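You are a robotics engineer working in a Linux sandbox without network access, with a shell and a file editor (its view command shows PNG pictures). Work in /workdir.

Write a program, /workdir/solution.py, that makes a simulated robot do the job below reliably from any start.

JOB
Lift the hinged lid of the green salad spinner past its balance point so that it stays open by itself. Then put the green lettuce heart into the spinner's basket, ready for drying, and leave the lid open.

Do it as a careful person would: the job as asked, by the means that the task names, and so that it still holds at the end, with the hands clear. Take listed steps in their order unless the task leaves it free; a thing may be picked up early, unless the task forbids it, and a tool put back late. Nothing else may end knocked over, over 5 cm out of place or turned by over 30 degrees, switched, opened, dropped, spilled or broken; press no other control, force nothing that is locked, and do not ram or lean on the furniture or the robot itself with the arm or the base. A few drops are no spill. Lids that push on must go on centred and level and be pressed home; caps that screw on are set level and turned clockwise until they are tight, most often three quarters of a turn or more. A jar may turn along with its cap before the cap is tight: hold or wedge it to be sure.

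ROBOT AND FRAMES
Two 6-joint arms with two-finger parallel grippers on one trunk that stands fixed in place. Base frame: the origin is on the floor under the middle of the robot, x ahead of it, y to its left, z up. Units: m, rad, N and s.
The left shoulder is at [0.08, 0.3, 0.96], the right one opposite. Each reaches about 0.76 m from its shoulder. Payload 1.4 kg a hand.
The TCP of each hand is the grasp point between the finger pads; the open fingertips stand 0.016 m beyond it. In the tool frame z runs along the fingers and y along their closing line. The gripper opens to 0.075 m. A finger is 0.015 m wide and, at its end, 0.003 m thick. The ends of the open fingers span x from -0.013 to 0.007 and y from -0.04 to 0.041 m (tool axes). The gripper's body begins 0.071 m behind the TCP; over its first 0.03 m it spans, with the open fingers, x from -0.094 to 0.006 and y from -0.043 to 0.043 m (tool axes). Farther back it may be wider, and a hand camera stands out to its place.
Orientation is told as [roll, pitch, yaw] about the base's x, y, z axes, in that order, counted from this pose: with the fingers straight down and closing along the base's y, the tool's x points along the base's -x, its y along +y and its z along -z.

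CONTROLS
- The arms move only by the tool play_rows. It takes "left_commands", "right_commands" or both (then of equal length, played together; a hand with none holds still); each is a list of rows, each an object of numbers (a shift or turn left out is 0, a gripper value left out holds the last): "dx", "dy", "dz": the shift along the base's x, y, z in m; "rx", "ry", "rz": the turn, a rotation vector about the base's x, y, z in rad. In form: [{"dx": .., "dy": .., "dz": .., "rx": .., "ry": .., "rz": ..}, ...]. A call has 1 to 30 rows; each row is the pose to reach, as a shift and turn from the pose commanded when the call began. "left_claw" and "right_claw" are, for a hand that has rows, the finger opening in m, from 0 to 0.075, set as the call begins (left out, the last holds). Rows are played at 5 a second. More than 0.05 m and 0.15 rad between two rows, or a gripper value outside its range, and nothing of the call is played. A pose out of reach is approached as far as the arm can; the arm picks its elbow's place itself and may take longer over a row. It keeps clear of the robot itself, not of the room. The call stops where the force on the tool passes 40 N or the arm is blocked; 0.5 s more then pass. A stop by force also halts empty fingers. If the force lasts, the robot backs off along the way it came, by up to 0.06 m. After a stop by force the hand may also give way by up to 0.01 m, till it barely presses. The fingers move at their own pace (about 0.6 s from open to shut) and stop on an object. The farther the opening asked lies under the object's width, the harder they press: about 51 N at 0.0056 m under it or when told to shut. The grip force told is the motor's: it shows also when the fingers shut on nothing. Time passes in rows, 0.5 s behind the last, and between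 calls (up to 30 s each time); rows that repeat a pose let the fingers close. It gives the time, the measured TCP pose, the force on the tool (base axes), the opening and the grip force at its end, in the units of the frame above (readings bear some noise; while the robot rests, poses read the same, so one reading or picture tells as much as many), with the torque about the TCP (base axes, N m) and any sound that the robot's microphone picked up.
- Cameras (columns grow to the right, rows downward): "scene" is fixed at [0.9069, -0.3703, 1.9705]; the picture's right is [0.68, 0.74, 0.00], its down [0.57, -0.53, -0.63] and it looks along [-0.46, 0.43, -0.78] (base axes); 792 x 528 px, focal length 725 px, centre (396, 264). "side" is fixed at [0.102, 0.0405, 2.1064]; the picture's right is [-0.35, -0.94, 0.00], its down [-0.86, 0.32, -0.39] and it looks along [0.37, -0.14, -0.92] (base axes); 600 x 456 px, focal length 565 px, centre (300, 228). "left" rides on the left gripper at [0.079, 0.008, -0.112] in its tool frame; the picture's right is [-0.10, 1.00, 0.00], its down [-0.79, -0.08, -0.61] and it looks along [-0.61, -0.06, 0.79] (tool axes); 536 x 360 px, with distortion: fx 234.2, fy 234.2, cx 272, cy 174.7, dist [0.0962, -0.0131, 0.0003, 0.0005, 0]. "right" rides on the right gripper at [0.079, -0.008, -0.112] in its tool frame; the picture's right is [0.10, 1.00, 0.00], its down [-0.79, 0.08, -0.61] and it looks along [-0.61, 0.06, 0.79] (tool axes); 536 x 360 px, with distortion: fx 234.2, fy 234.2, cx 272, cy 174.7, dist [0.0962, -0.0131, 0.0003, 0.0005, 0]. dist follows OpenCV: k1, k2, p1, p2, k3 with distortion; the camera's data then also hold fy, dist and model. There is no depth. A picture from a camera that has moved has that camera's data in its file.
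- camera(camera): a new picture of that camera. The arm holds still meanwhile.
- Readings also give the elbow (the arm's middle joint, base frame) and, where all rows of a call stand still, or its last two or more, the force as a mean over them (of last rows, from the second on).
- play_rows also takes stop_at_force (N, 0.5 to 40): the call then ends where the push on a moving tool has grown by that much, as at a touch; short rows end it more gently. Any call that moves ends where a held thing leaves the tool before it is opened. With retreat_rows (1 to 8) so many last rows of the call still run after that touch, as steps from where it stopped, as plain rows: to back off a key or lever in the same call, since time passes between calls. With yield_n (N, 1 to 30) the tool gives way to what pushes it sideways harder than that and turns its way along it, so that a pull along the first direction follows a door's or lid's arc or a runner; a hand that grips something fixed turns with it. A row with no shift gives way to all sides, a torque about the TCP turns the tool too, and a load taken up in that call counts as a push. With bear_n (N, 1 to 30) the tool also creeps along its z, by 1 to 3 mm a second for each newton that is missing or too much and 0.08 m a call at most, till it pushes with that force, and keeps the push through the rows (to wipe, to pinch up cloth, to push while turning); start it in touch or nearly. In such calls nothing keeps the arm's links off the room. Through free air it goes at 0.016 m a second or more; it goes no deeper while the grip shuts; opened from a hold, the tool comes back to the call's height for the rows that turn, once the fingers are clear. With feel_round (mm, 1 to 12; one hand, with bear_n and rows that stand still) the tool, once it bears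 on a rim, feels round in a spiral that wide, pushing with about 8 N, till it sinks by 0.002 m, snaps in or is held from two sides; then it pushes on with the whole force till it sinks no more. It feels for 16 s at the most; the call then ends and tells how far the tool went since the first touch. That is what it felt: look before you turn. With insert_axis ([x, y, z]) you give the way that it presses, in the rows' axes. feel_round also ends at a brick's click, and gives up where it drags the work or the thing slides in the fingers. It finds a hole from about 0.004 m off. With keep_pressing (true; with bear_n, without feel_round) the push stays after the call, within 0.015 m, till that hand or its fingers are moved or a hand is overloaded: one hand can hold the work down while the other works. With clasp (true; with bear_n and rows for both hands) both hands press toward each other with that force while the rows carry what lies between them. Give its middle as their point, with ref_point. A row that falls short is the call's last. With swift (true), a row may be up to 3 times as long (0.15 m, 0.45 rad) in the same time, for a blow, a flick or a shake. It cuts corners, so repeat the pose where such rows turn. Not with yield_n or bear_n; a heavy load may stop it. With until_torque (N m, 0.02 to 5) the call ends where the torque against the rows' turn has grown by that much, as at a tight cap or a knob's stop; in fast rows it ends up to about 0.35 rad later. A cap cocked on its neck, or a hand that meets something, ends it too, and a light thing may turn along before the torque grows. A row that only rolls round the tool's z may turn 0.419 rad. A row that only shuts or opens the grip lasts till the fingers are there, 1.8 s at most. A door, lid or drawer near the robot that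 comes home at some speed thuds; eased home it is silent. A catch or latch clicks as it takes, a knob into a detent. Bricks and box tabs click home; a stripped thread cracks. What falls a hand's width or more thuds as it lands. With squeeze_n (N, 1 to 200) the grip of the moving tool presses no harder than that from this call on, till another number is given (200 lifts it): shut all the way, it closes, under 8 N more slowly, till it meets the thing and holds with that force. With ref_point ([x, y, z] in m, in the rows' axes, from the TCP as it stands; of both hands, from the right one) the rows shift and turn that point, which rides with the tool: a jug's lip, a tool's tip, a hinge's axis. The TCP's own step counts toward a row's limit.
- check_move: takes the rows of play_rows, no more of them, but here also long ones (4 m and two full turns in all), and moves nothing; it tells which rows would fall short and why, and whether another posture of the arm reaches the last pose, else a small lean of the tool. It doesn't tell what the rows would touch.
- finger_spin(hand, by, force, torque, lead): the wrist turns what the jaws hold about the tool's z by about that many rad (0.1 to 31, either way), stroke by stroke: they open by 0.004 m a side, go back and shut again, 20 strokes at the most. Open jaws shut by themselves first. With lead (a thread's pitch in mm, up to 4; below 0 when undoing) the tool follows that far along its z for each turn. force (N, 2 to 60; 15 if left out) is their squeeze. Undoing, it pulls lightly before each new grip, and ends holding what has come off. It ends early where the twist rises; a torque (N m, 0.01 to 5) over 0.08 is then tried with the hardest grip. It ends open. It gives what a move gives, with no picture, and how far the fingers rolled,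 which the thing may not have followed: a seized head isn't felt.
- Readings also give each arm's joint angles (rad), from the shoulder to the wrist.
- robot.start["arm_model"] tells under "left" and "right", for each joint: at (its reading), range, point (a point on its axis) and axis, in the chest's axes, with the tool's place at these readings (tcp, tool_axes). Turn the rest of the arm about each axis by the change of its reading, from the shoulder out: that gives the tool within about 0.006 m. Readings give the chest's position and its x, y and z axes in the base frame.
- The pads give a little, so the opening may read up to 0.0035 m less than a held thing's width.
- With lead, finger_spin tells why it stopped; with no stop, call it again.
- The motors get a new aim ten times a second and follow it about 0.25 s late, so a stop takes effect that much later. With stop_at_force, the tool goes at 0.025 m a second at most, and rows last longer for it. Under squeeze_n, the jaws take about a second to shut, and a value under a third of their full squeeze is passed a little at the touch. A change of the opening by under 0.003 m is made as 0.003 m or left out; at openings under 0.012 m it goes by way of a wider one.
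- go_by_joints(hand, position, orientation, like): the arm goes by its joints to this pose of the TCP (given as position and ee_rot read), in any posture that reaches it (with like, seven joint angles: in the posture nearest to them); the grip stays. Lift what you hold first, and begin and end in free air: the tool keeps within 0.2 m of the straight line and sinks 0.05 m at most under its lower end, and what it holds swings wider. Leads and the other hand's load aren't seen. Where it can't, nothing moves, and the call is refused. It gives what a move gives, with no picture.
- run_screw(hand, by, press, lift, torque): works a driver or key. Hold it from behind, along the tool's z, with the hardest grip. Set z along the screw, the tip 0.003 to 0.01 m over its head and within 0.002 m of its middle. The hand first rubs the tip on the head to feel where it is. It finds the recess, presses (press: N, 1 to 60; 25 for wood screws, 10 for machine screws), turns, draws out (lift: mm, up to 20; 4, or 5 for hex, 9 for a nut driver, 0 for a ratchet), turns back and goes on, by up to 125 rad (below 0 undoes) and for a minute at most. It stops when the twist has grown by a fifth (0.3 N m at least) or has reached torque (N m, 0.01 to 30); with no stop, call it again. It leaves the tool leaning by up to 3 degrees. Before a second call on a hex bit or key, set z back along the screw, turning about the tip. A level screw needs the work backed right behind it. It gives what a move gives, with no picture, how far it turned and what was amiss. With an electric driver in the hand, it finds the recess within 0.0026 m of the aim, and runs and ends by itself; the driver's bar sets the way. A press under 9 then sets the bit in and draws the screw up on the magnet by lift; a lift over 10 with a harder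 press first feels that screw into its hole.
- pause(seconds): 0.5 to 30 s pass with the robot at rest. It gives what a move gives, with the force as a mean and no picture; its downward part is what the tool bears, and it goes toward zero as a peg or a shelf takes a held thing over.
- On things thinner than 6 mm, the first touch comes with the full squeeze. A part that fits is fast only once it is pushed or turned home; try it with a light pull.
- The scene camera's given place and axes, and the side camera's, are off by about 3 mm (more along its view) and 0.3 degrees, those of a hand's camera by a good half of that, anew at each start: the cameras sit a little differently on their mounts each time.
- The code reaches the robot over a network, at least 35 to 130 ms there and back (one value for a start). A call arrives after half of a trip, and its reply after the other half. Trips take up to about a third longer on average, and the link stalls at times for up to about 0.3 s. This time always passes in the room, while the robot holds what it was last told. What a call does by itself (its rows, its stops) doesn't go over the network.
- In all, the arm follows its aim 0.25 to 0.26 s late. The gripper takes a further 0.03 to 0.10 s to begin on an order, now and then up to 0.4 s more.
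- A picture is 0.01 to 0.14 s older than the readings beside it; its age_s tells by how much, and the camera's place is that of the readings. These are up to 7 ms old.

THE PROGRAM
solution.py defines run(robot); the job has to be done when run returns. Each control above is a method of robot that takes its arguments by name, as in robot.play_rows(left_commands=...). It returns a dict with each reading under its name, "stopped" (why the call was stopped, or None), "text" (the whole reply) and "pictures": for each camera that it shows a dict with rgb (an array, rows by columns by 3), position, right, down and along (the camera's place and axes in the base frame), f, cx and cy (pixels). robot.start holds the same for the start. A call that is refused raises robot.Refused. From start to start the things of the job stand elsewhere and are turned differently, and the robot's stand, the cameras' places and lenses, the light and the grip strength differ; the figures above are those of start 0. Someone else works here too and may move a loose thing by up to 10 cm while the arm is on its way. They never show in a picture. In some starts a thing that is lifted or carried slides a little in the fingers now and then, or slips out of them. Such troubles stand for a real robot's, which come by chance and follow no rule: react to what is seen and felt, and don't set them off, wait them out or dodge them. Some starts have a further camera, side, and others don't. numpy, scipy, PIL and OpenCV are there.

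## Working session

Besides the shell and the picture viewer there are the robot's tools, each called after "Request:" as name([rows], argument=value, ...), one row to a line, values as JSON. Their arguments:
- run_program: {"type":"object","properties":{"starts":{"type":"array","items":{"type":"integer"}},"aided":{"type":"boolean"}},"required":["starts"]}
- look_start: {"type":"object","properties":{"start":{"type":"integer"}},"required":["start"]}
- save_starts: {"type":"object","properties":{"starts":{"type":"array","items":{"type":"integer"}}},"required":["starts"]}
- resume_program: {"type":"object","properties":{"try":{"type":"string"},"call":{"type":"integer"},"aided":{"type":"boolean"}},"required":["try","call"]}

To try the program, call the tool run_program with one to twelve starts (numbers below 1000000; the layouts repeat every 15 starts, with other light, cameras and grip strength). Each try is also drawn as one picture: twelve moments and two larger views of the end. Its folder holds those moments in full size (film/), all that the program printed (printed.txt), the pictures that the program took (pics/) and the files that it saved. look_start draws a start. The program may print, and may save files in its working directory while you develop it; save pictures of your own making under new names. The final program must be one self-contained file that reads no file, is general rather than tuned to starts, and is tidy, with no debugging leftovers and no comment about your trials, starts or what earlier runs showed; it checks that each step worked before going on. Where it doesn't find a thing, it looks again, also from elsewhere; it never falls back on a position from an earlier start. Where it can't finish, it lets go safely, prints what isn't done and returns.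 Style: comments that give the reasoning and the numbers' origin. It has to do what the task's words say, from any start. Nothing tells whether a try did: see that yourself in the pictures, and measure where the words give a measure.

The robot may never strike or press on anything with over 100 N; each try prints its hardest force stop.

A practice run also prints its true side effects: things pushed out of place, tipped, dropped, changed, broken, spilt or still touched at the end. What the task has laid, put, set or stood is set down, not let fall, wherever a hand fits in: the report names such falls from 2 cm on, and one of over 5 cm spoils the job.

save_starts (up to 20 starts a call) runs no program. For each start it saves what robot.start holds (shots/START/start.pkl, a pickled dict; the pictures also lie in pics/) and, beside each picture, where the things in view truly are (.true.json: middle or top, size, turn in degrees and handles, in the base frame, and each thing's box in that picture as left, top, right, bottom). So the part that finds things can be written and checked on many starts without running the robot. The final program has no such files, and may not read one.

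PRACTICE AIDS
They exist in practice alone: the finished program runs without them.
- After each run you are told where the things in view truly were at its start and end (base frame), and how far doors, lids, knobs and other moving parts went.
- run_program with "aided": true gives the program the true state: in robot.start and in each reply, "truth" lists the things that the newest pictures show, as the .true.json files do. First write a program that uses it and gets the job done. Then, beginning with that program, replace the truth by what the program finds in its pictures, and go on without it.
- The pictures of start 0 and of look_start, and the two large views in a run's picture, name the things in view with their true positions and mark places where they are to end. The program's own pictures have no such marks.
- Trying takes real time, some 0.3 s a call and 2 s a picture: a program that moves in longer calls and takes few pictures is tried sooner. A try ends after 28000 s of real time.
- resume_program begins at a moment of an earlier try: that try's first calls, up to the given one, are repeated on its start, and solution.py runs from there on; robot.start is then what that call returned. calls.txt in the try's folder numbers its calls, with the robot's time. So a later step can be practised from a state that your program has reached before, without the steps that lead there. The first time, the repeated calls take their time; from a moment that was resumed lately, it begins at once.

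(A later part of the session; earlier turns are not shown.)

```bash
cd /workdir; ls runs | tail; for s in 3 5 0; do echo "== $s"; cat runs/007_start$s/log.txt | cut -c1-220 | head -80; ls runs/007_start$s/fits | wc -l; done
```

```text
002_start1
003_start5
004_start5
005_start1
005_start3
005_start5
006_start3
007_start0
007_start3
007_start5
== 3
begin []
    play l 8 t 2.2 at [0.266 0.399 1.184] err [-0.3 -0.7 -3.9] 1.0deg gap 0.075 F [-0.4, -1.3, -2.8]  
    play r 8 t 4.4 at [ 0.263 -0.403  1.184] err [-2.6 -3.1 -3.3] 1.2deg gap 0.075 F [-2.3, -2.3, -5.6]  
find_spinner []
  fit 1 salad s [('scene', 0), ('side', 1)] sup [0.91 0.82] sur 2 [550.8   0.5  -0.1  -0.1] d [-4.2  0.5 -0.1 -0.1] 
  fit 2 salad s [('scene', 0), ('side', 1)] sup [0.92 0.82] sur 0 [549.9   0.8  -0.1  -0.1] d [-1.   0.3 -0.1 -0. ] 
open_lid []
   plan_opening left cost 0.3 [1.359 1.309] 1.5s
   plan_opening right cost 0.5 [-0.054 -0.054  0.885  1.675 -0.05  -0.01   0.69   1.816  1.739] 1.5s
survey_lid ['right']
    play r 12 t 9.5 at [ 0.431 -0.063  1.19 ] err [-0.6 -0.2  3.8] 1.2deg gap 0.075 F [-3.9, -3.6, -5.4]  
  fit 3 salad s [('right', 2)] sup [0.79] sur 3 [551.6   2.4  -0.1  -0.2] d [ 1.7  1.6  0.1 -0. ]  hand [-7.5  9.9 14.6] off [ 0.1 -0.3 -0.5 -2.9  0.3 -0.4]
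survey_lid ['left']
    play r 12 t 12.6 at [ 0.266 -0.396  1.202] err [5.9 1.6 1.2] 1.6deg gap 0.075 F [2.2, 1.7, 2.6]  
    play l 12 t 15.7 at [0.432 0.068 1.191] err [-1.6  2.8  3.4] 0.8deg gap 0.075 F [1.8, 0.5, 1.9]  
  fit 4 salad s [('left', 3)] sup [0.84] sur 2 [552.2   2.    0.1  -0.2] d [ 0.6 -0.4  0.2  0. ]  hand [ 0.   1.8 -2.8] off [-0.2 -0.  -0.   1.   0.  -2.5]
take_handle ['']
    play l 6 t 17.5 at [ 0.395 -0.003  1.1  ] err [ 2.8 -4.4 -2.2] 0.9deg gap 0.075 F [2.2, -3.2, 2.9]  
  fit 5 salad s [('left', 4)] sup [0.83] sur 3 [552.2   1.8  -0.2  -0.1] d [ 0.1 -0.2 -0.3  0. ]  hand [-0.1 -0.6 -3.6] off [ 0.   0.   0.2  0.9 -0.6 -3.1]
    play l 4 t 19.0 at [0.418 0.006 1.102] err [-4.2  3.5  5.5] 0.8deg gap 0.075 F [-1.2, 1.3, 0.8]  
    play l 1 t 19.7 at [0.421 0.003 1.094] err [-0.4  0.8 -2.2] 0.2deg gap 0.075 F [-4.6, 4.9, -3.6]  
  fit 6 salad s [('left', 5)] sup [0.9] sur 1 [552.5   1.6  -0.3  -0.1] d [ 0.3 -0.1 -0.  -0. ]  hand [-1.3 -0.4  0.2] off [ 0.   0.1  0.4  0.6 -0.6 -3.1]
    play l 4 t 21.2 at [0.451 0.002 1.091] err [-0.1 -0.3  0.6] 0.3deg gap 0.075 F [-4.9, 6.2, -1.7]  
    play l 10 t 25.6 at [0.453 0.001 1.093] err [ 2.  -0.5  2. ] 0.7deg gap 0.0498 F [-0.9, 0.5, 0.7]  
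raise_lid ['']
    play l 16 t 29.3 at [ 0.492 -0.001  1.201] err [-3.6 -2.7 -5.5] 1.6deg gap 0.0498 F [-8.3, 9.5, -8.9]  
reach_under_lid ['']
    play r 4 t 31.1 at [ 0.266 -0.395  1.201] err [-1.   0.5 -1.4] 0.5deg gap 0.0 F [0.4, 0.9, 0.9]  
    play r 20 t 35.6 at [ 0.449 -0.129  1.12 ] err [ 0.2 -1.2  2.6] 1.2deg gap 0.0 F [1.2, -1.0, 1.9]  
  fit 7 salad s [('right', 6)] sup [0.33] sur 0 [552.2   2.   -0.3  29.9] d [-0.3  0.4 -0.1 -0.6]  hand [ 0.3 -0.5  1.4] off [-0.  -0.3 -0.5 -3.   0.1 -0.2]
    play r 3 t 36.9 at [ 0.409 -0.171  1.113] err [-1.   4.1 -1.9] 1.3deg gap 0.0 F [1.4, 2.3, 2.6]  
    play r 4 t 38.6 at [ 0.409 -0.171  1.111] err [-0.1 -0.4 -2. ] 0.6deg gap 0.0745 F [2.3, 1.4, -0.2]  
  !! reach_under_lid the right camera doesn't show the salad spinner where it was
lower_lid ['']
    play l 15 t 42.3 at [ 0.453 -0.002  1.105] err [ 0.7 -4.2  6.9] 1.1deg gap 0.0493 F [-1.9, 1.9, -0.3]  
let_go_of_handle ['left']
    play l 4 t 43.9 at [ 0.455 -0.     1.104] err [ 1.6  2.2 -0.5] 0.3deg gap 0.075 F [0.1, -0.5, 1.7]  
    play l 4 t 45.2 at [0.391 0.001 1.115] err [ 4.7  0.7 -2.7] 0.7deg gap 0.075 F [2.3, -2.9, -0.1]  
    play l 15 t 49.4 at [0.264 0.402 1.182] err [-0.8  3.6 -1. ] 0.6deg gap 0.075 F [1.6, -0.1, 1.6]  
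  !! open_lid the right camera doesn't show the salad spinner where it was
begin []
    play r 20 t 53.9 at [ 0.263 -0.399  1.199] err [ 1.7 -0.9 -2. ] 0.5deg gap 0.0745 F [0.9, 1.7, -2.7]  
find_spinner []
  fit 8 salad s [('scene', 7), ('side', 8)] sup [0.96 0.82] sur 2 [548.4   0.6   1.5   3. ] d [-6.6  0.6  1.8 -7. ] 
  fit 9 salad s [('scene', 7), ('side', 8)] sup [0.97 0.82] sur 0 [548.2   0.7   1.7   3. ] d [-0.1  0.1 -0.3 -0. ] 
open_lid []
   plan_opening right cost 0.3 [1.359 1.309] 1.3s
   plan_opening left cost 0.5 [-0.057  0.056 -0.559  1.763 -0.05  -0.003 -0.223  1.945  0.967] 1.3s
survey_lid ['left']
    play l 12 t 58.8 at [0.425 0.065 1.194] err [-4.4  0.3  1.3] 0.6deg gap 0.075 F [-0.9, 1.2, -1.8]  
  fit 10 salad s [('left', 9)] sup [0.83] sur 0 [548.2   0.6   1.9   3. ] d [-0.  -0.1  0.2  0. ]  hand [0.6 0.9 1.7] off [ 0.   0.   0.4  0.4 -0.5 -3.4]
survey_lid ['right']
    play l 12 t 61.9 at [0.27  0.4   1.188] err [ 5.6 -0.2  3.6] 0.9deg gap 0.075 F [0.8, -2.3, -1.2]  
    play r 12 t 65.0 at [ 0.419 -0.063  1.194] err [-6.2 -2.9  2.5] 0.2deg gap 0.0745 F [-4.9, -4.6, -8.2]  
  fit 11 salad s [('right', 10)] sup [0.82] sur 1 [548.2   0.9   1.8   3.1] d [ 0.   0.3 -0.1  0.1]  hand [-2.3 -1.5 -0.2] off [ 0.  -0.4 -0.6 -3.1  0.3 -0.8]
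take_handle ['']
    play r 6 t 66.8 at [0.395 0.    1.111] err [ 4.6  4.4 -3.6] 1.1deg gap 0.0745 F [3.4, 4.3, 2.3]  
  fit 12 salad s [('right', 11)] sup [0.69] sur 4 [548.2   1.    2.2   3.2] d [0.  0.1 0.4 0.1]  hand [ 0.4  0.6 -4.5] off [-0.2 -0.4 -0.4 -3.2  0.8 -0.6]
    play r 4 t 68.3 at [ 0.415 -0.007  1.114] err [-4.1 -2.8  4.7] 1.2deg gap 0.0745 F [0.3, 1.8, 1.3]  
    play r 1 t 69.1 at [ 0.419 -0.004  1.106] err [-0.2 -0.3 -2.7] 0.2deg gap 0.0745 F [-1.7, 0.9, -2.9]  
  fit 13 salad s [('right', 12)] sup [0.7] sur 1 [548.2   1.    2.1   3.2] d [-0.   0.  -0.1  0. ]  hand [-0.8  0.5  0.4] off [-0.1 -0.4 -0.3 -3.3  0.8 -0.6]
    play r 4 t 70.6 at [ 0.448 -0.004  1.103] err [-0.8 -1.3  0.3] 0.2deg gap 0.0745 F [-6.5, -5.4, -2.8]  
    play r 10 t 74.9 at [ 0.449 -0.004  1.104] err [0.9 0.3 1.3] 0.3deg gap 0.0498 F [-1.4, -1.5, 0.2]  
raise_lid ['']
    play r 15 t 78.5 at [ 0.489 -0.002  1.2  ] err [-2.8 -1.4 -7. ] 1.2deg gap 0.05 F [-7.3, -8.9, -8.8]  
reach_under_lid ['']
    play l 4 t 84.2 at [0.268 0.398 1.186] err [-1.9 -1.3 -2.2] 0.3deg gap 0.0 F [-0.7, 1.2, 0.2]  
    play l 14 t 87.6 at [0.417 0.106 1.109] err [0.5 2.5 2.4] 0.7deg gap 0.0 F [-0.5, 0.5, 5.0]  
  fit 14 salad s [('left', 13)] sup [0.98] sur 0 [548.4   1.4   2.4  30.1] d [ 0.2  0.4  0.2 -0.4]  hand [-0.7 -0.4  1.6] off [ 0.1  0.1  0.4  0.2 -0.6 -3.3]
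    play l 2 t 88.8 at [0.445 0.082 1.11 ] err [-4.2 -0.2 -3.1] 0.4deg gap 0.0 F [-4.9, 2.6, -1.1]  
    play l 3 t 89.9 at [0.483 0.063 1.123] err [0.2 0.9 2.1] 0.7deg gap 0.0 F [-4.2, 2.2, -1.9]  
  fit 15 salad s [('left', 14)] sup [0.97] sur 1 [548.1   1.1   1.9  30.1] d [-0.3 -0.3 -0.5 -0. ]  hand [ 0.6  1.  -0.8] off [ 0.2  0.1  0.3  0.1 -0.9 -3.5]
    play l 3 t 91.2 at [0.493 0.061 1.133] err [ 2.9 -1.3 -6.8] 0.9deg gap 0.0 F [-0.5, 1.4, -2.8]  
    play l 1 t 92.0 at [0.491 0.062 1.139] err [ 0.8 -0.2 -1.6] 0.4deg gap 0.0 F [0.7, 0.6, 0.7]  
let_go_of_handle ['right']
    play r 4 t 93.6 at [ 0.49  -0.001  1.204] err [1.2 0.9 4.2] 0.5deg gap 0.075 F [-4.2, -2.7, -4.1]  
    play r 4 t 95.0 at [0.431 0.002 1.224] err [8.1 5.6 0.4] 1.2deg gap 0.075 F [4.1, 4.0, 4.3]  
    play r 16 t 99.4 at [ 0.257 -0.402  1.199] err [-1.9 -3.8  2.5] 0.7deg gap 0.075 F [1.6, 3.0, -0.7]  
push_lid_over ['']
    play l 30 t 105.9 at [0.671 0.006 1.255] err [-6.6  2.3 17.1] 1.9deg gap 0.0 F [-11.0, 5.4, -3.3]  
22
== 5
begin []
    play l 8 t 2.2 at [0.265 0.397 1.185] err [-0.7 -2.7 -2.6] 0.8deg gap 0.075 F [-1.4, 0.1, -2.1]  
    play r 8 t 4.4 at [ 0.265 -0.403  1.183] err [-1.3 -3.  -4.7] 1.3deg gap 0.075 F [-0.7, -0.3, -1.7]  
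find_spinner []
  fit 1 salad s [('scene', 0), ('side', 1)] sup [0.85 0.85] sur 1 [545.2  -1.4  -0.    0. ] d [ 5.2 -1.4 -0.   0. ] 
  fit 2 salad s [('scene', 0), ('side', 1)] sup [0.85 0.85] sur 0 [545.1  -1.2  -0.1   0.1] d [-0.1  0.2 -0.1  0. ] 
open_lid []
   plan_opening left cost 0.3 [1.359 1.309] 1.5s
   plan_opening right cost 0.5 [-0.054 -0.052  0.853  1.659 -0.049 -0.002  0.74   1.771  1.743] 1.5s
survey_lid ['right']
    play r 12 t 9.9 at [ 0.427 -0.059  1.193] err [-1.6  4.5  3.2] 1.1deg gap 0.075 F [0.8, 0.3, 0.8]  
  fit 3 salad s [('right', 2)] sup [0.76] sur 1 [546.9  -0.5   0.3   0. ] d [ 1.8  0.6  0.4 -0. ]  hand [-6.9  5.   5.7] off [ 0.3 -0.2 -0.3 -1.1 -0.  -0.2]
survey_lid ['left']
    play r 12 t 13.1 at [ 0.267 -0.401  1.194] err [ 6.2 -3.   1.4] 1.8deg gap 0.075 F [1.7, 1.1, 5.1]  
    play l 12 t 16.3 at [0.428 0.069 1.193] err [-0.4  6.2  5. ] 1.0deg gap 0.075 F [-6.6, 3.7, -8.7]  
  fit 4 salad s [('left', 3)] sup [0.83] sur 3 [548.2  -0.2   0.1   0. ] d [ 1.3  0.4 -0.2 -0. ]  hand [ 1.2  2.5 -9. ] off [-0.3  0.1  0.   2.4  0.5 -2.4]
take_handle ['']
    play l 6 t 18.4 at [ 0.393 -0.004  1.093] err [ 4.3 -3.2 -9.5] 1.0deg gap 0.075 F [0.2, -0.1, -1.7]  
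  fit 5 salad s [('left', 4)] sup [0.74] sur 1 [548.4  -0.4  -0.2   0.1] d [ 0.2 -0.2 -0.3  0. ]  hand [-0.1  0.5 -2.2] off [-0.1  0.1  0.3  2.4  0.2 -3. ]
    play l 4 t 20.0 at [0.414 0.002 1.102] err [-4.2  1.8  5.2] 0.6deg gap 0.075 F [-3.0, 3.1, -1.5]  
    play l 1 t 20.8 at [ 0.418 -0.001  1.097] err [-0.4 -0.5  0.1] 0.2deg gap 0.075 F [-2.4, 1.8, -1.2]  
  fit 6 salad s [('left', 5)] sup [0.75] sur 2 [548.6  -0.4  -0.1   0.1] d [ 0.1  0.   0.  -0. ]  hand [-1.1 -0.8  0.1] off [-0.2  0.1  0.4  2.2  0.3 -2.9]
    play l 5 t 22.6 at [0.449 0.    1.091] err [1.  0.5 1.2] 0.4deg gap 0.075 F [1.4, -3.5, 1.2]  
    play l 10 t 27.0 at [0.449 0.    1.091] err [0.5 0.  0. ] 0.2deg gap 0.0498 F [-1.9, 0.6, -0.1]  
raise_lid ['']
    play l 16 t 30.9 at [ 0.49  -0.     1.201] err [-1.8 -0.4 -5.8] 1.3deg gap 0.0498 F [-6.5, 5.9, -7.6]  
reach_under_lid ['']
    play r 4 t 32.9 at [ 0.267 -0.4    1.192] err [-0.7  1.2 -2.3] 0.7deg gap 0.0 F [-0.2, 0.9, -1.6]  
    play r 20 t 37.5 at [ 0.44  -0.129  1.126] err [-2.8 -2.7  6.5] 0.7deg gap 0.0 F [-0.4, -0.3, 2.9]  
  fit 7 salad s [('right', 6)] sup [0.32] sur 0 [548.1  -0.1  -0.3  30. ] d [-0.4  0.3 -0.2 -0.5]  hand [ 0.7 -0.4  0.6] off [ 0.2 -0.1 -0.4 -1.2 -0.3 -0.3]
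    play r 3 t 38.9 at [ 0.401 -0.173  1.119] err [ 1.7  0.1 -1.5] 1.6deg gap 0.0 F [4.2, 2.9, -0.1]  
    play r 4 t 40.7 at [ 0.401 -0.172  1.118] err [-0.7  0.4 -1.5] 0.7deg gap 0.075 F [1.6, 0.7, -0.8]  
  !! reach_under_lid the right camera doesn't show the salad spinner where it was
lower_lid ['']
    play l 15 t 44.4 at [ 0.45  -0.003  1.113] err [ 1.4 -2.1 15.3] 1.9deg gap 0.0498 F [0.2, -2.6, 2.9]  
let_go_of_handle ['left']
    play l 4 t 46.0 at [ 0.45  -0.003  1.113] err [ 0.1  0.1 -0.3] 0.1deg gap 0.075 F [0.5, -3.2, 3.2]  
    play l 4 t 47.4 at [ 0.385 -0.002  1.116] err [ 4.2  0.  -9.2] 1.4deg gap 0.075 F [3.1, -5.1, 2.1]  
    play l 15 t 51.6 at [0.263 0.396 1.174] err [-1.2  1.4 -3.6] 0.3deg gap 0.075 F [1.2, -1.2, -1.6]  
  !! open_lid the right camera doesn't show the salad spinner where it was
begin []
    play r 20 t 56.3 at [ 0.262 -0.395  1.189] err [ 0.9  3.  -3.6] 0.5deg gap 0.075 F [0.2, 1.7, -4.2]  
find_spinner []
  fit 8 salad s [('scene', 7), ('side', 8)] sup [0.87 0.89] sur 2 [545.7  -1.1   1.5   4.5] d [-9.3 -1.1  1.6 -5.5] 
  fit 9 salad s [('scene', 7), ('side', 8)] sup [0.87 0.89] sur 0 [545.6  -1.    1.6   4.4] d [-0.   0.  -0.4 -0. ] 
open_lid []
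   plan_opening right cost 0.3 [1.359 1.309] 1.4s
   plan_opening left cost 0.5 [-0.054  0.053 -0.825  1.662 -0.048  0.006 -0.857  1.868 -1.732] 1.4s
survey_lid ['left']
    play l 12 t 61.4 at [0.427 0.064 1.201] err [-0.1  0.6  4.4] 0.4deg gap 0.075 F [-5.4, 4.1, -9.3]  
  fit 10 salad s [('left', 9)] sup [0.81] sur 0 [545.6  -1.    1.6   4.4] d [ 0. -0. -0. -0.]  hand [1.  0.2 1.3] off [-0.1  0.1  0.4  2.   0.4 -3. ]
survey_lid ['right']
    play l 12 t 64.7 at [0.266 0.395 1.179] err [ 1.1 -1.2 -0.5] 0.3deg gap 0.075 F [2.9, -2.4, 3.6]  
    play r 12 t 67.9 at [ 0.424 -0.067  1.199] err [-3.7 -2.2  3.6] 0.5deg gap 0.075 F [-5.5, -5.2, -9.1]  
  fit 11 salad s [('right', 10)] sup [0.78] sur 0 [545.6  -1.    1.5   4.5] d [-0.   0.1 -0.   0. ]  hand [-0.8 -0.7  0.3] off [ 0.2 -0.1 -0.3 -1.3 -0.3 -0.1]
take_handle ['']
    play r 6 t 69.9 at [ 0.393 -0.003  1.117] err [ 4.6  2.1 -3.9] 0.8deg gap 0.075 F [3.6, 5.4, 2.7]  
  fit 12 salad s [('right', 11)] sup [0.55] sur 1 [545.6  -0.8   1.6   4.5] d [0.  0.2 0.1 0.1]  hand [-0.4  0.3 -2.5] off [ 0.1 -0.1 -0.1 -1.5  0.   0. ]
    play r 4 t 71.5 at [ 0.413 -0.007  1.113] err [-4.7 -2.9 -1.3] 0.7deg gap 0.075 F [-3.5, -3.8, -1.4]  
    play r 1 t 72.3 at [ 0.417 -0.006  1.115] err [-0.3 -1.4  0.4] 0.6deg gap 0.075 F [-3.8, -5.5, -3.4]  
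  fit 13 salad s [('right', 12)] sup [0.6] sur 1 [545.6  -0.7   1.5   4.5] d [-0.   0.1 -0.1  0. ]  hand [-1.2  0.5  0.2] off [ 0.2 -0.1  0.1 -1.7  0.1  0. ]
    play r 4 t 73.9 at [ 0.446 -0.002  1.108] err [-0.8  0.8  0.2] 0.4deg gap 0.075 F [-6.8, -5.5, -4.0]  
    play r 10 t 78.7 at [ 0.447 -0.003  1.109] err [ 1.  -0.4  0.5] 0.4deg gap 0.0498 F [-3.1, -2.9, -0.1]  
raise_lid ['']
    play r 14 t 82.2 at [ 0.487 -0.002  1.2  ] err [-2.5  0.1 -7.1] 1.5deg gap 0.0498 F [-7.1, -7.6, -7.9]  
reach_under_lid ['']
    play l 4 t 88.2 at [0.264 0.394 1.177] err [-1.7 -0.4 -2.1] 0.2deg gap 0.0 F [0.0, 0.2, 1.2]  
    play l 20 t 92.8 at [0.437 0.126 1.126] err [0.4 2.9 7.1] 0.5deg gap 0.0 F [0.6, 0.1, 2.9]  
  fit 14 salad s [('left', 13)] sup [0.33] sur 0 [546.3  -0.3   1.2  29.7] d [ 0.7  0.4 -0.3 -0.8]  hand [-1.  -0.4 -0.5] off [-0.1  0.1  0.5  2.   0.3 -2.8]
    play l 4 t 94.4 at [0.396 0.168 1.116] err [ 0.9 -2.2 -3.9] 0.6deg gap 0.0 F [2.3, -3.2, 0.8]  
    play l 4 t 96.3 at [0.396 0.167 1.116] err [-0.5 -0.5 -0.1] 0.4deg gap 0.075 F [2.4, -0.9, 0.7]  
  !! reach_under_lid the left camera doesn't show the salad spinner where it was
lower_lid ['']
    play r 15 t 99.9 at [ 0.449 -0.001  1.113] err [ 4.1  2.5 15.2] 2.4deg gap 0.0498 F [-1.2, 1.6, 1.9]  
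let_go_of_handle ['right']
    play r 4 t 101.5 at [ 0.449 -0.     1.113] err [-0.3  0.8 -0.2] 0.4deg gap 0.075 F [0.9, 3.4, 2.5]  
    play r 4 t 103.0 at [ 0.383 -0.002  1.116] err [ 2.9  0.2 -9. ] 1.1deg gap 0.075 F [4.1, 4.3, 1.0]  
    play r 15 t 106.6 at [ 0.26  -0.4    1.192] err [-1.1 -1.9 -0.1] 1.2deg gap 0.075 F [2.5, 1.8, -0.4]  
  !! open_lid the left camera doesn't show the salad spinner where it was
begin []
18
== 0
begin []
    play l 8 t 2.2 at [0.267 0.399 1.183] err [ 1.3 -0.  -4.2] 1.2deg gap 0.0751 F [1.7, -2.1, -0.7]  
    play r 8 t 4.3 at [ 0.265 -0.399  1.185] err [-1.1  0.3 -2.5] 0.9deg gap 0.0751 F [1.8, -0.9, 3.5]  
find_spinner []
  fit 1 salad s [('scene', 0), ('side', 1)] sup [0.72 0.79] sur 2 [547.1  50.2  -0.2   0.1] d [ 7.1 -9.8 -0.2  0.1] 
  fit 2 salad s [('scene', 0), ('side', 1)] sup [0.73 0.79] sur 0 [548.   49.4  -0.3   0.2] d [ 0.9 -0.8 -0.3  0. ] 
open_lid []
   plan_opening left cost 0.3 [1.359 1.309] 1.5s
   plan_opening right cost 0.6 [-0.057 -0.056  0.615  1.798 -0.049 -0.025  0.278  2.044 -1.051] 1.5s
survey_lid ['right']
    play r 13 t 9.6 at [ 0.43  -0.031  1.187] err [-3.2 -6.9  2. ] 0.7deg gap 0.0751 F [-0.9, -1.0, -0.8]  
  fit 3 salad s [('right', 2)] sup [0.79] sur 0 [548.   48.9  -0.2   0.2] d [ 0.  -0.5  0.1 -0. ]  hand [ 1.8 -6.9 -7.6] off [ 0.1  0.1  0.2  1.8 -0.1  0. ]
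survey_lid ['left']
    play r 13 t 12.8 at [ 0.273 -0.393  1.184] err [6.5 8.1 3.5] 1.2deg gap 0.0751 F [1.8, 0.4, 4.0]  
    play l 11 t 15.7 at [0.423 0.106 1.193] err [-2.6  2.5  4.9] 0.9deg gap 0.0751 F [-1.6, 2.2, -0.8]  
  fit 4 salad s [('left', 3)] sup [0.8] sur 1 [548.9  49.4  -0.3   0.1] d [ 0.9  0.5 -0.1 -0.1]  hand [-0.3  0.5 -2.8] off [-0.1  0.1  0.1  1.2 -0.3  0.2]
take_handle ['']
    play l 6 t 17.5 at [0.393 0.045 1.102] err [ 3.3 -5.2 -1.3] 0.3deg gap 0.0751 F [3.7, -1.8, 3.6]  
  fit 5 salad s [('left', 4)] sup [0.78] sur 0 [549.2  49.2  -0.3   0.1] d [ 0.2 -0.2 -0.  -0. ]  hand [-1.1  0.4 -0.4] off [-0.2  0.1  0.4  1.  -0.3  0. ]
    play l 4 t 19.0 at [0.415 0.054 1.097] err [-3.7  3.9  0.6] 0.3deg gap 0.0751 F [-2.6, 2.1, -0.2]  
    play l 1 t 19.7 at [0.418 0.05  1.094] err [-0.6  0.4 -3.1] 0.3deg gap 0.0751 F [-2.8, 2.3, -1.6]  
    play l 1 t 20.5 at [0.42  0.048 1.099] err [ 1.1 -1.6  2.9] 0.6deg gap 0.0751 F [-2.1, 2.5, -2.7]  
    play l 1 t 21.2 at [0.419 0.049 1.097] err [ 0.6 -0.5  0.4] 0.3deg gap 0.0751 F [-1.6, 1.3, -2.3]  
  fit 6 salad s [('left', 5)] sup [0.87] sur 2 [549.2  49.3  -0.2   0.1] d [ 0.1  0.1  0.1 -0. ]  hand [-0.9 -1.1  0.5] off [-0.3  0.1  0.4  0.9 -0.2  0.2]
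    play l 4 t 22.7 at [0.447 0.05  1.089] err [-1.1  0.3 -1.4] 0.6deg gap 0.0751 F [-3.1, 3.5, -1.5]  
    play l 10 t 26.8 at [0.447 0.049 1.089] err [ 0.3 -0.6 -0.2] 0.1deg gap 0.0499 F [-3.1, 2.2, 0.0]  
raise_lid ['']
    play l 16 t 30.6 at [0.489 0.049 1.198] err [-3.3 -1.1 -8.8] 1.5deg gap 0.0499 F [-6.6, 3.9, -5.8]  
reach_under_lid ['']
    play r 4 t 32.3 at [ 0.272 -0.394  1.182] err [-1.4 -1.  -2.1] 0.7deg gap 0.0 F [-0.1, 1.6, -1.4]  
    play r 15 t 35.9 at [ 0.421 -0.063  1.107] err [-1.6 -4.4  2.9] 0.2deg gap 0.0 F [-0.3, -0.6, 3.0]  
  fit 7 salad s [('right', 6)] sup [0.77] sur 0 [549.2  48.5  -0.   29.8] d [-0.  -0.8  0.2 -0.7]  hand [ 0.3  1.2 -0.1] off [ 0.1  0.1  0.1  1.9 -0.4 -0.3]
    play r 3 t 37.3 at [ 0.452 -0.038  1.107] err [-1.7 -1.1 -4.1] 0.6deg gap 0.0 F [-4.2, -1.1, -1.7]  
    play r 3 t 38.4 at [ 0.486 -0.013  1.12 ] err [0.2 1.2 0.3] 0.3deg gap 0.0 F [-5.9, -4.8, -0.4]  
  fit 8 salad s [('right', 7)] sup [0.93] sur 0 [549.3  48.5  -0.   29.8] d [ 0.1 -0.  -0.   0. ]  hand [-0.2  0.1  0.1] off [ 0.1  0.1  0.1  1.9 -0.5 -0.3]
    play r 3 t 39.7 at [ 0.494 -0.012  1.131] err [ 0.9  1.9 -8.4] 0.6deg gap 0.0 F [-0.5, -0.4, -1.5]  
    play r 2 t 40.6 at [ 0.495 -0.012  1.134] err [ 1.3  1.9 -5.4] 0.8deg gap 0.0 F [0.8, 0.2, -2.4]  
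    play r 1 t 41.4 at [ 0.493 -0.015  1.141] err [-0.3 -1.   1.5] 0.2deg gap 0.0 F [-3.1, -1.3, -2.3]  
let_go_of_handle ['left']
    play l 4 t 42.9 at [0.493 0.048 1.209] err [ 3.4 -0.4 11.1] 1.6deg gap 0.0748 F [0.4, 0.2, 0.3]  
    play l 4 t 44.3 at [0.431 0.047 1.226] err [ 5.6 -0.8 -1.2] 0.7deg gap 0.0748 F [2.1, -2.1, 1.6]  
    play l 15 t 48.5 at [0.266 0.4   1.188] err [-1.   2.9  2.4] 0.7deg gap 0.0748 F [1.4, -2.0, 2.4]  
push_lid_over ['']
    play r 29 t 54.8 at [0.674 0.02  1.254] err [-5.7 -1.9 18.2] 2.3deg gap 0.0 F [-10.5, -6.0, -1.4]  
    play r 3 t 56.0 at [0.674 0.019 1.253] err [-5.2 -2.9 17.2] 2.5deg gap 0.0 F [3.7, 2.9, 3.0]  
    play r 3 t 57.1 at [0.674 0.02  1.251] err [-5.  -2.2 15.7] 2.5deg gap 0.0 F [-6.5, -3.6, 0.8]  
    play r 3 t 58.3 at [0.675 0.021 1.25 ] err [-4.8 -1.5 14.3] 2.4deg gap 0.0 F [-4.4, -3.0, 2.6]  
  fit 9 salad s [('right', 8), ('scene', 9), ('side', 10)] sup [ nan 0.51 0.88] sur 3 [546.9  49.2   0.2  94.9] d [-2.5  0.7  0.2 -2.1]  hand [-3.1  2.5  1.8] off [ 0.4  0.1  0.   1.7 -0.6 -1. ]
    play r 3 t 59.9 at [0.647 0.013 1.158] err [ 23.2   7.8 -63.3] 9.4deg gap 0.0 F [5.5, 3.1, -1.4]  
    play r 4 t 61.9 at [0.645 0.015 1.16 ] err [-2.2  1.   1.5] 0.8deg gap 0.0748 F [3.1, 0.5, -0.7]  
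  !! push_lid_over the lid didn't follow the push
  !! open_lid the lid didn't follow the push
begin []
    play r 20 t 66.6 at [ 0.266 -0.401  1.183] err [-1.  -1.6  3.1] 0.6deg gap 0.0748 F [-0.9, -1.0, -3.6]  
find_spinner []
  fit 10 salad s [('scene', 11), ('side', 12)] sup [0.48 0.76] sur 5 [547.7  47.   -0.7  95. ] d [22.7  2.  -0.7 -5. ] 
locate_lettuce []
  fit 11 lettuce [('scene', 13), ('side', 14)] sup [0.82 0.62] sur 1 [517.6 249.1 930.7   1.5  -0.2] d [ -2.4 -10.9  -0.3   1.5  -0.2] 
  fit 12 lettuce [('scene', 13), ('side', 14)] sup [0.94 0.84] sur 1 [525.7 250.4 931.  187.4  -0.1] d [ 5.7 -9.6  0.   7.4 -0.1] 
    play l 8 t 69.8 at [0.438 0.252 1.087] err [-5.9  0.6 -1.9] 1.0deg gap 0.0748 F [-1.2, 0.8, -0.6]  
  fit 13 lettuce [('left', 15)] sup [0.68] sur 4 [524.8 250.  930.7 188.4  -0.3] d [ 4.8  0.  -0.3 23.4 -0.3]  hand [-0.4 -0.1  0.7] off [-0.3  0.1  0.4  1.  -0.3  0.2]
  fit 14 lettuce [('left', 15)] sup [0.42] sur 1 [529.9 250.1 931.1 350.3  -0. ] d [ 9.9  0.1  0.1  5.3 -0. ]  hand [-2.1 -0.  -0.2] off [-0.3  0.1  0.4  1.3 -0.2  0.3]
   plan_picking left cost 9.4 [-0.01   0.766  0.078  0.212  3.142  0.548 -0.196 -1.562  0.04   0.001  0.012  0.016  0.371] 2.1s
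   plan_placing left cost 0.5 [ 0.514  0.013 -1.173  0.03   0.005  0.003  0.02   0.513] 0.8s
      held [-24.  -0.  15.] [-0.88  0.    0.47] margin 0.10 room 14 let 9 sink 8
   plan_placing right cost 1.7 [0.697 0.03  1.471 0.037 0.005 0.003 0.015 0.338] 0.8s
      held [-24.  -0.  15.] [-0.88  0.    0.47] margin 0.10 room 12 let 6 sink 10
   plan_turning left cost 1.5 [-0.028  0.634  0.004  0.447  3.142  0.484  0.385  4.727 -0.027  0.315  0.015  0.522  0.   ] 3.9s
pick ['']
    play l 6 t 78.1 at [0.491 0.245 1.02 ] err [ 4.6  0.1 -0.7] 0.3deg gap 0.0748 F [6.5, 0.4, 2.2]  
  fit 15 lettuce [('left', 16)] sup [0.7] sur 1 [524.5 248.8 930.7 187.7  -0.9] d [-0.2 -1.3  0.1 -0.6 -0.6]  hand [0.5 1.1 0.5] off [-0.2  0.1  0.4  0.8 -0.5 -0.2]
    play l 7 t 80.2 at [0.516 0.246 0.98 ] err [-2.5 -2.   2.9] 0.8deg gap 0.0748 F [-4.7, -0.3, -2.1]  
    play l 1 t 80.9 at [0.518 0.246 0.976] err [-0.3 -2.1 -0.9] 0.2deg gap 0.0748 F [-6.9, 0.3, -1.6]  
  fit 16 lettuce [('left', 17)] sup [0.26] sur 3 [525.1 250.9 930.5 185.3  -0.8] d [ 0.5  2.1 -0.2 -2.4  0.1]  hand [-0.2 -0.4  0.4] off [-0.3  0.   0.4  0.9 -0.1 -0.3]
    play l 4 t 82.4 at [0.518 0.246 0.976] err [ 0.   0.  -0.1] 0.1deg gap 0.0748 F [-4.7, -0.1, -1.9]  
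    play l 4 t 83.7 at [0.479 0.246 1.014] err [ 5.8  3.6 -1.7] 0.4deg gap 0.0748 F [4.3, 0.1, 0.9]  
  !! pick the left camera doesn't show the lettuce heart where it was
begin []
    play l 1 t 84.5 at [0.474 0.247 1.013] err [-4.7  0.7 -7.5] 1.1deg gap 0.0748 F [-1.7, 1.5, -3.9]  
    play l 10 t 87.1 at [0.268 0.397 1.192] err [ 2.6 -1.5  5.1] 1.0deg gap 0.0748 F [0.8, -0.1, -1.8]  
23
```

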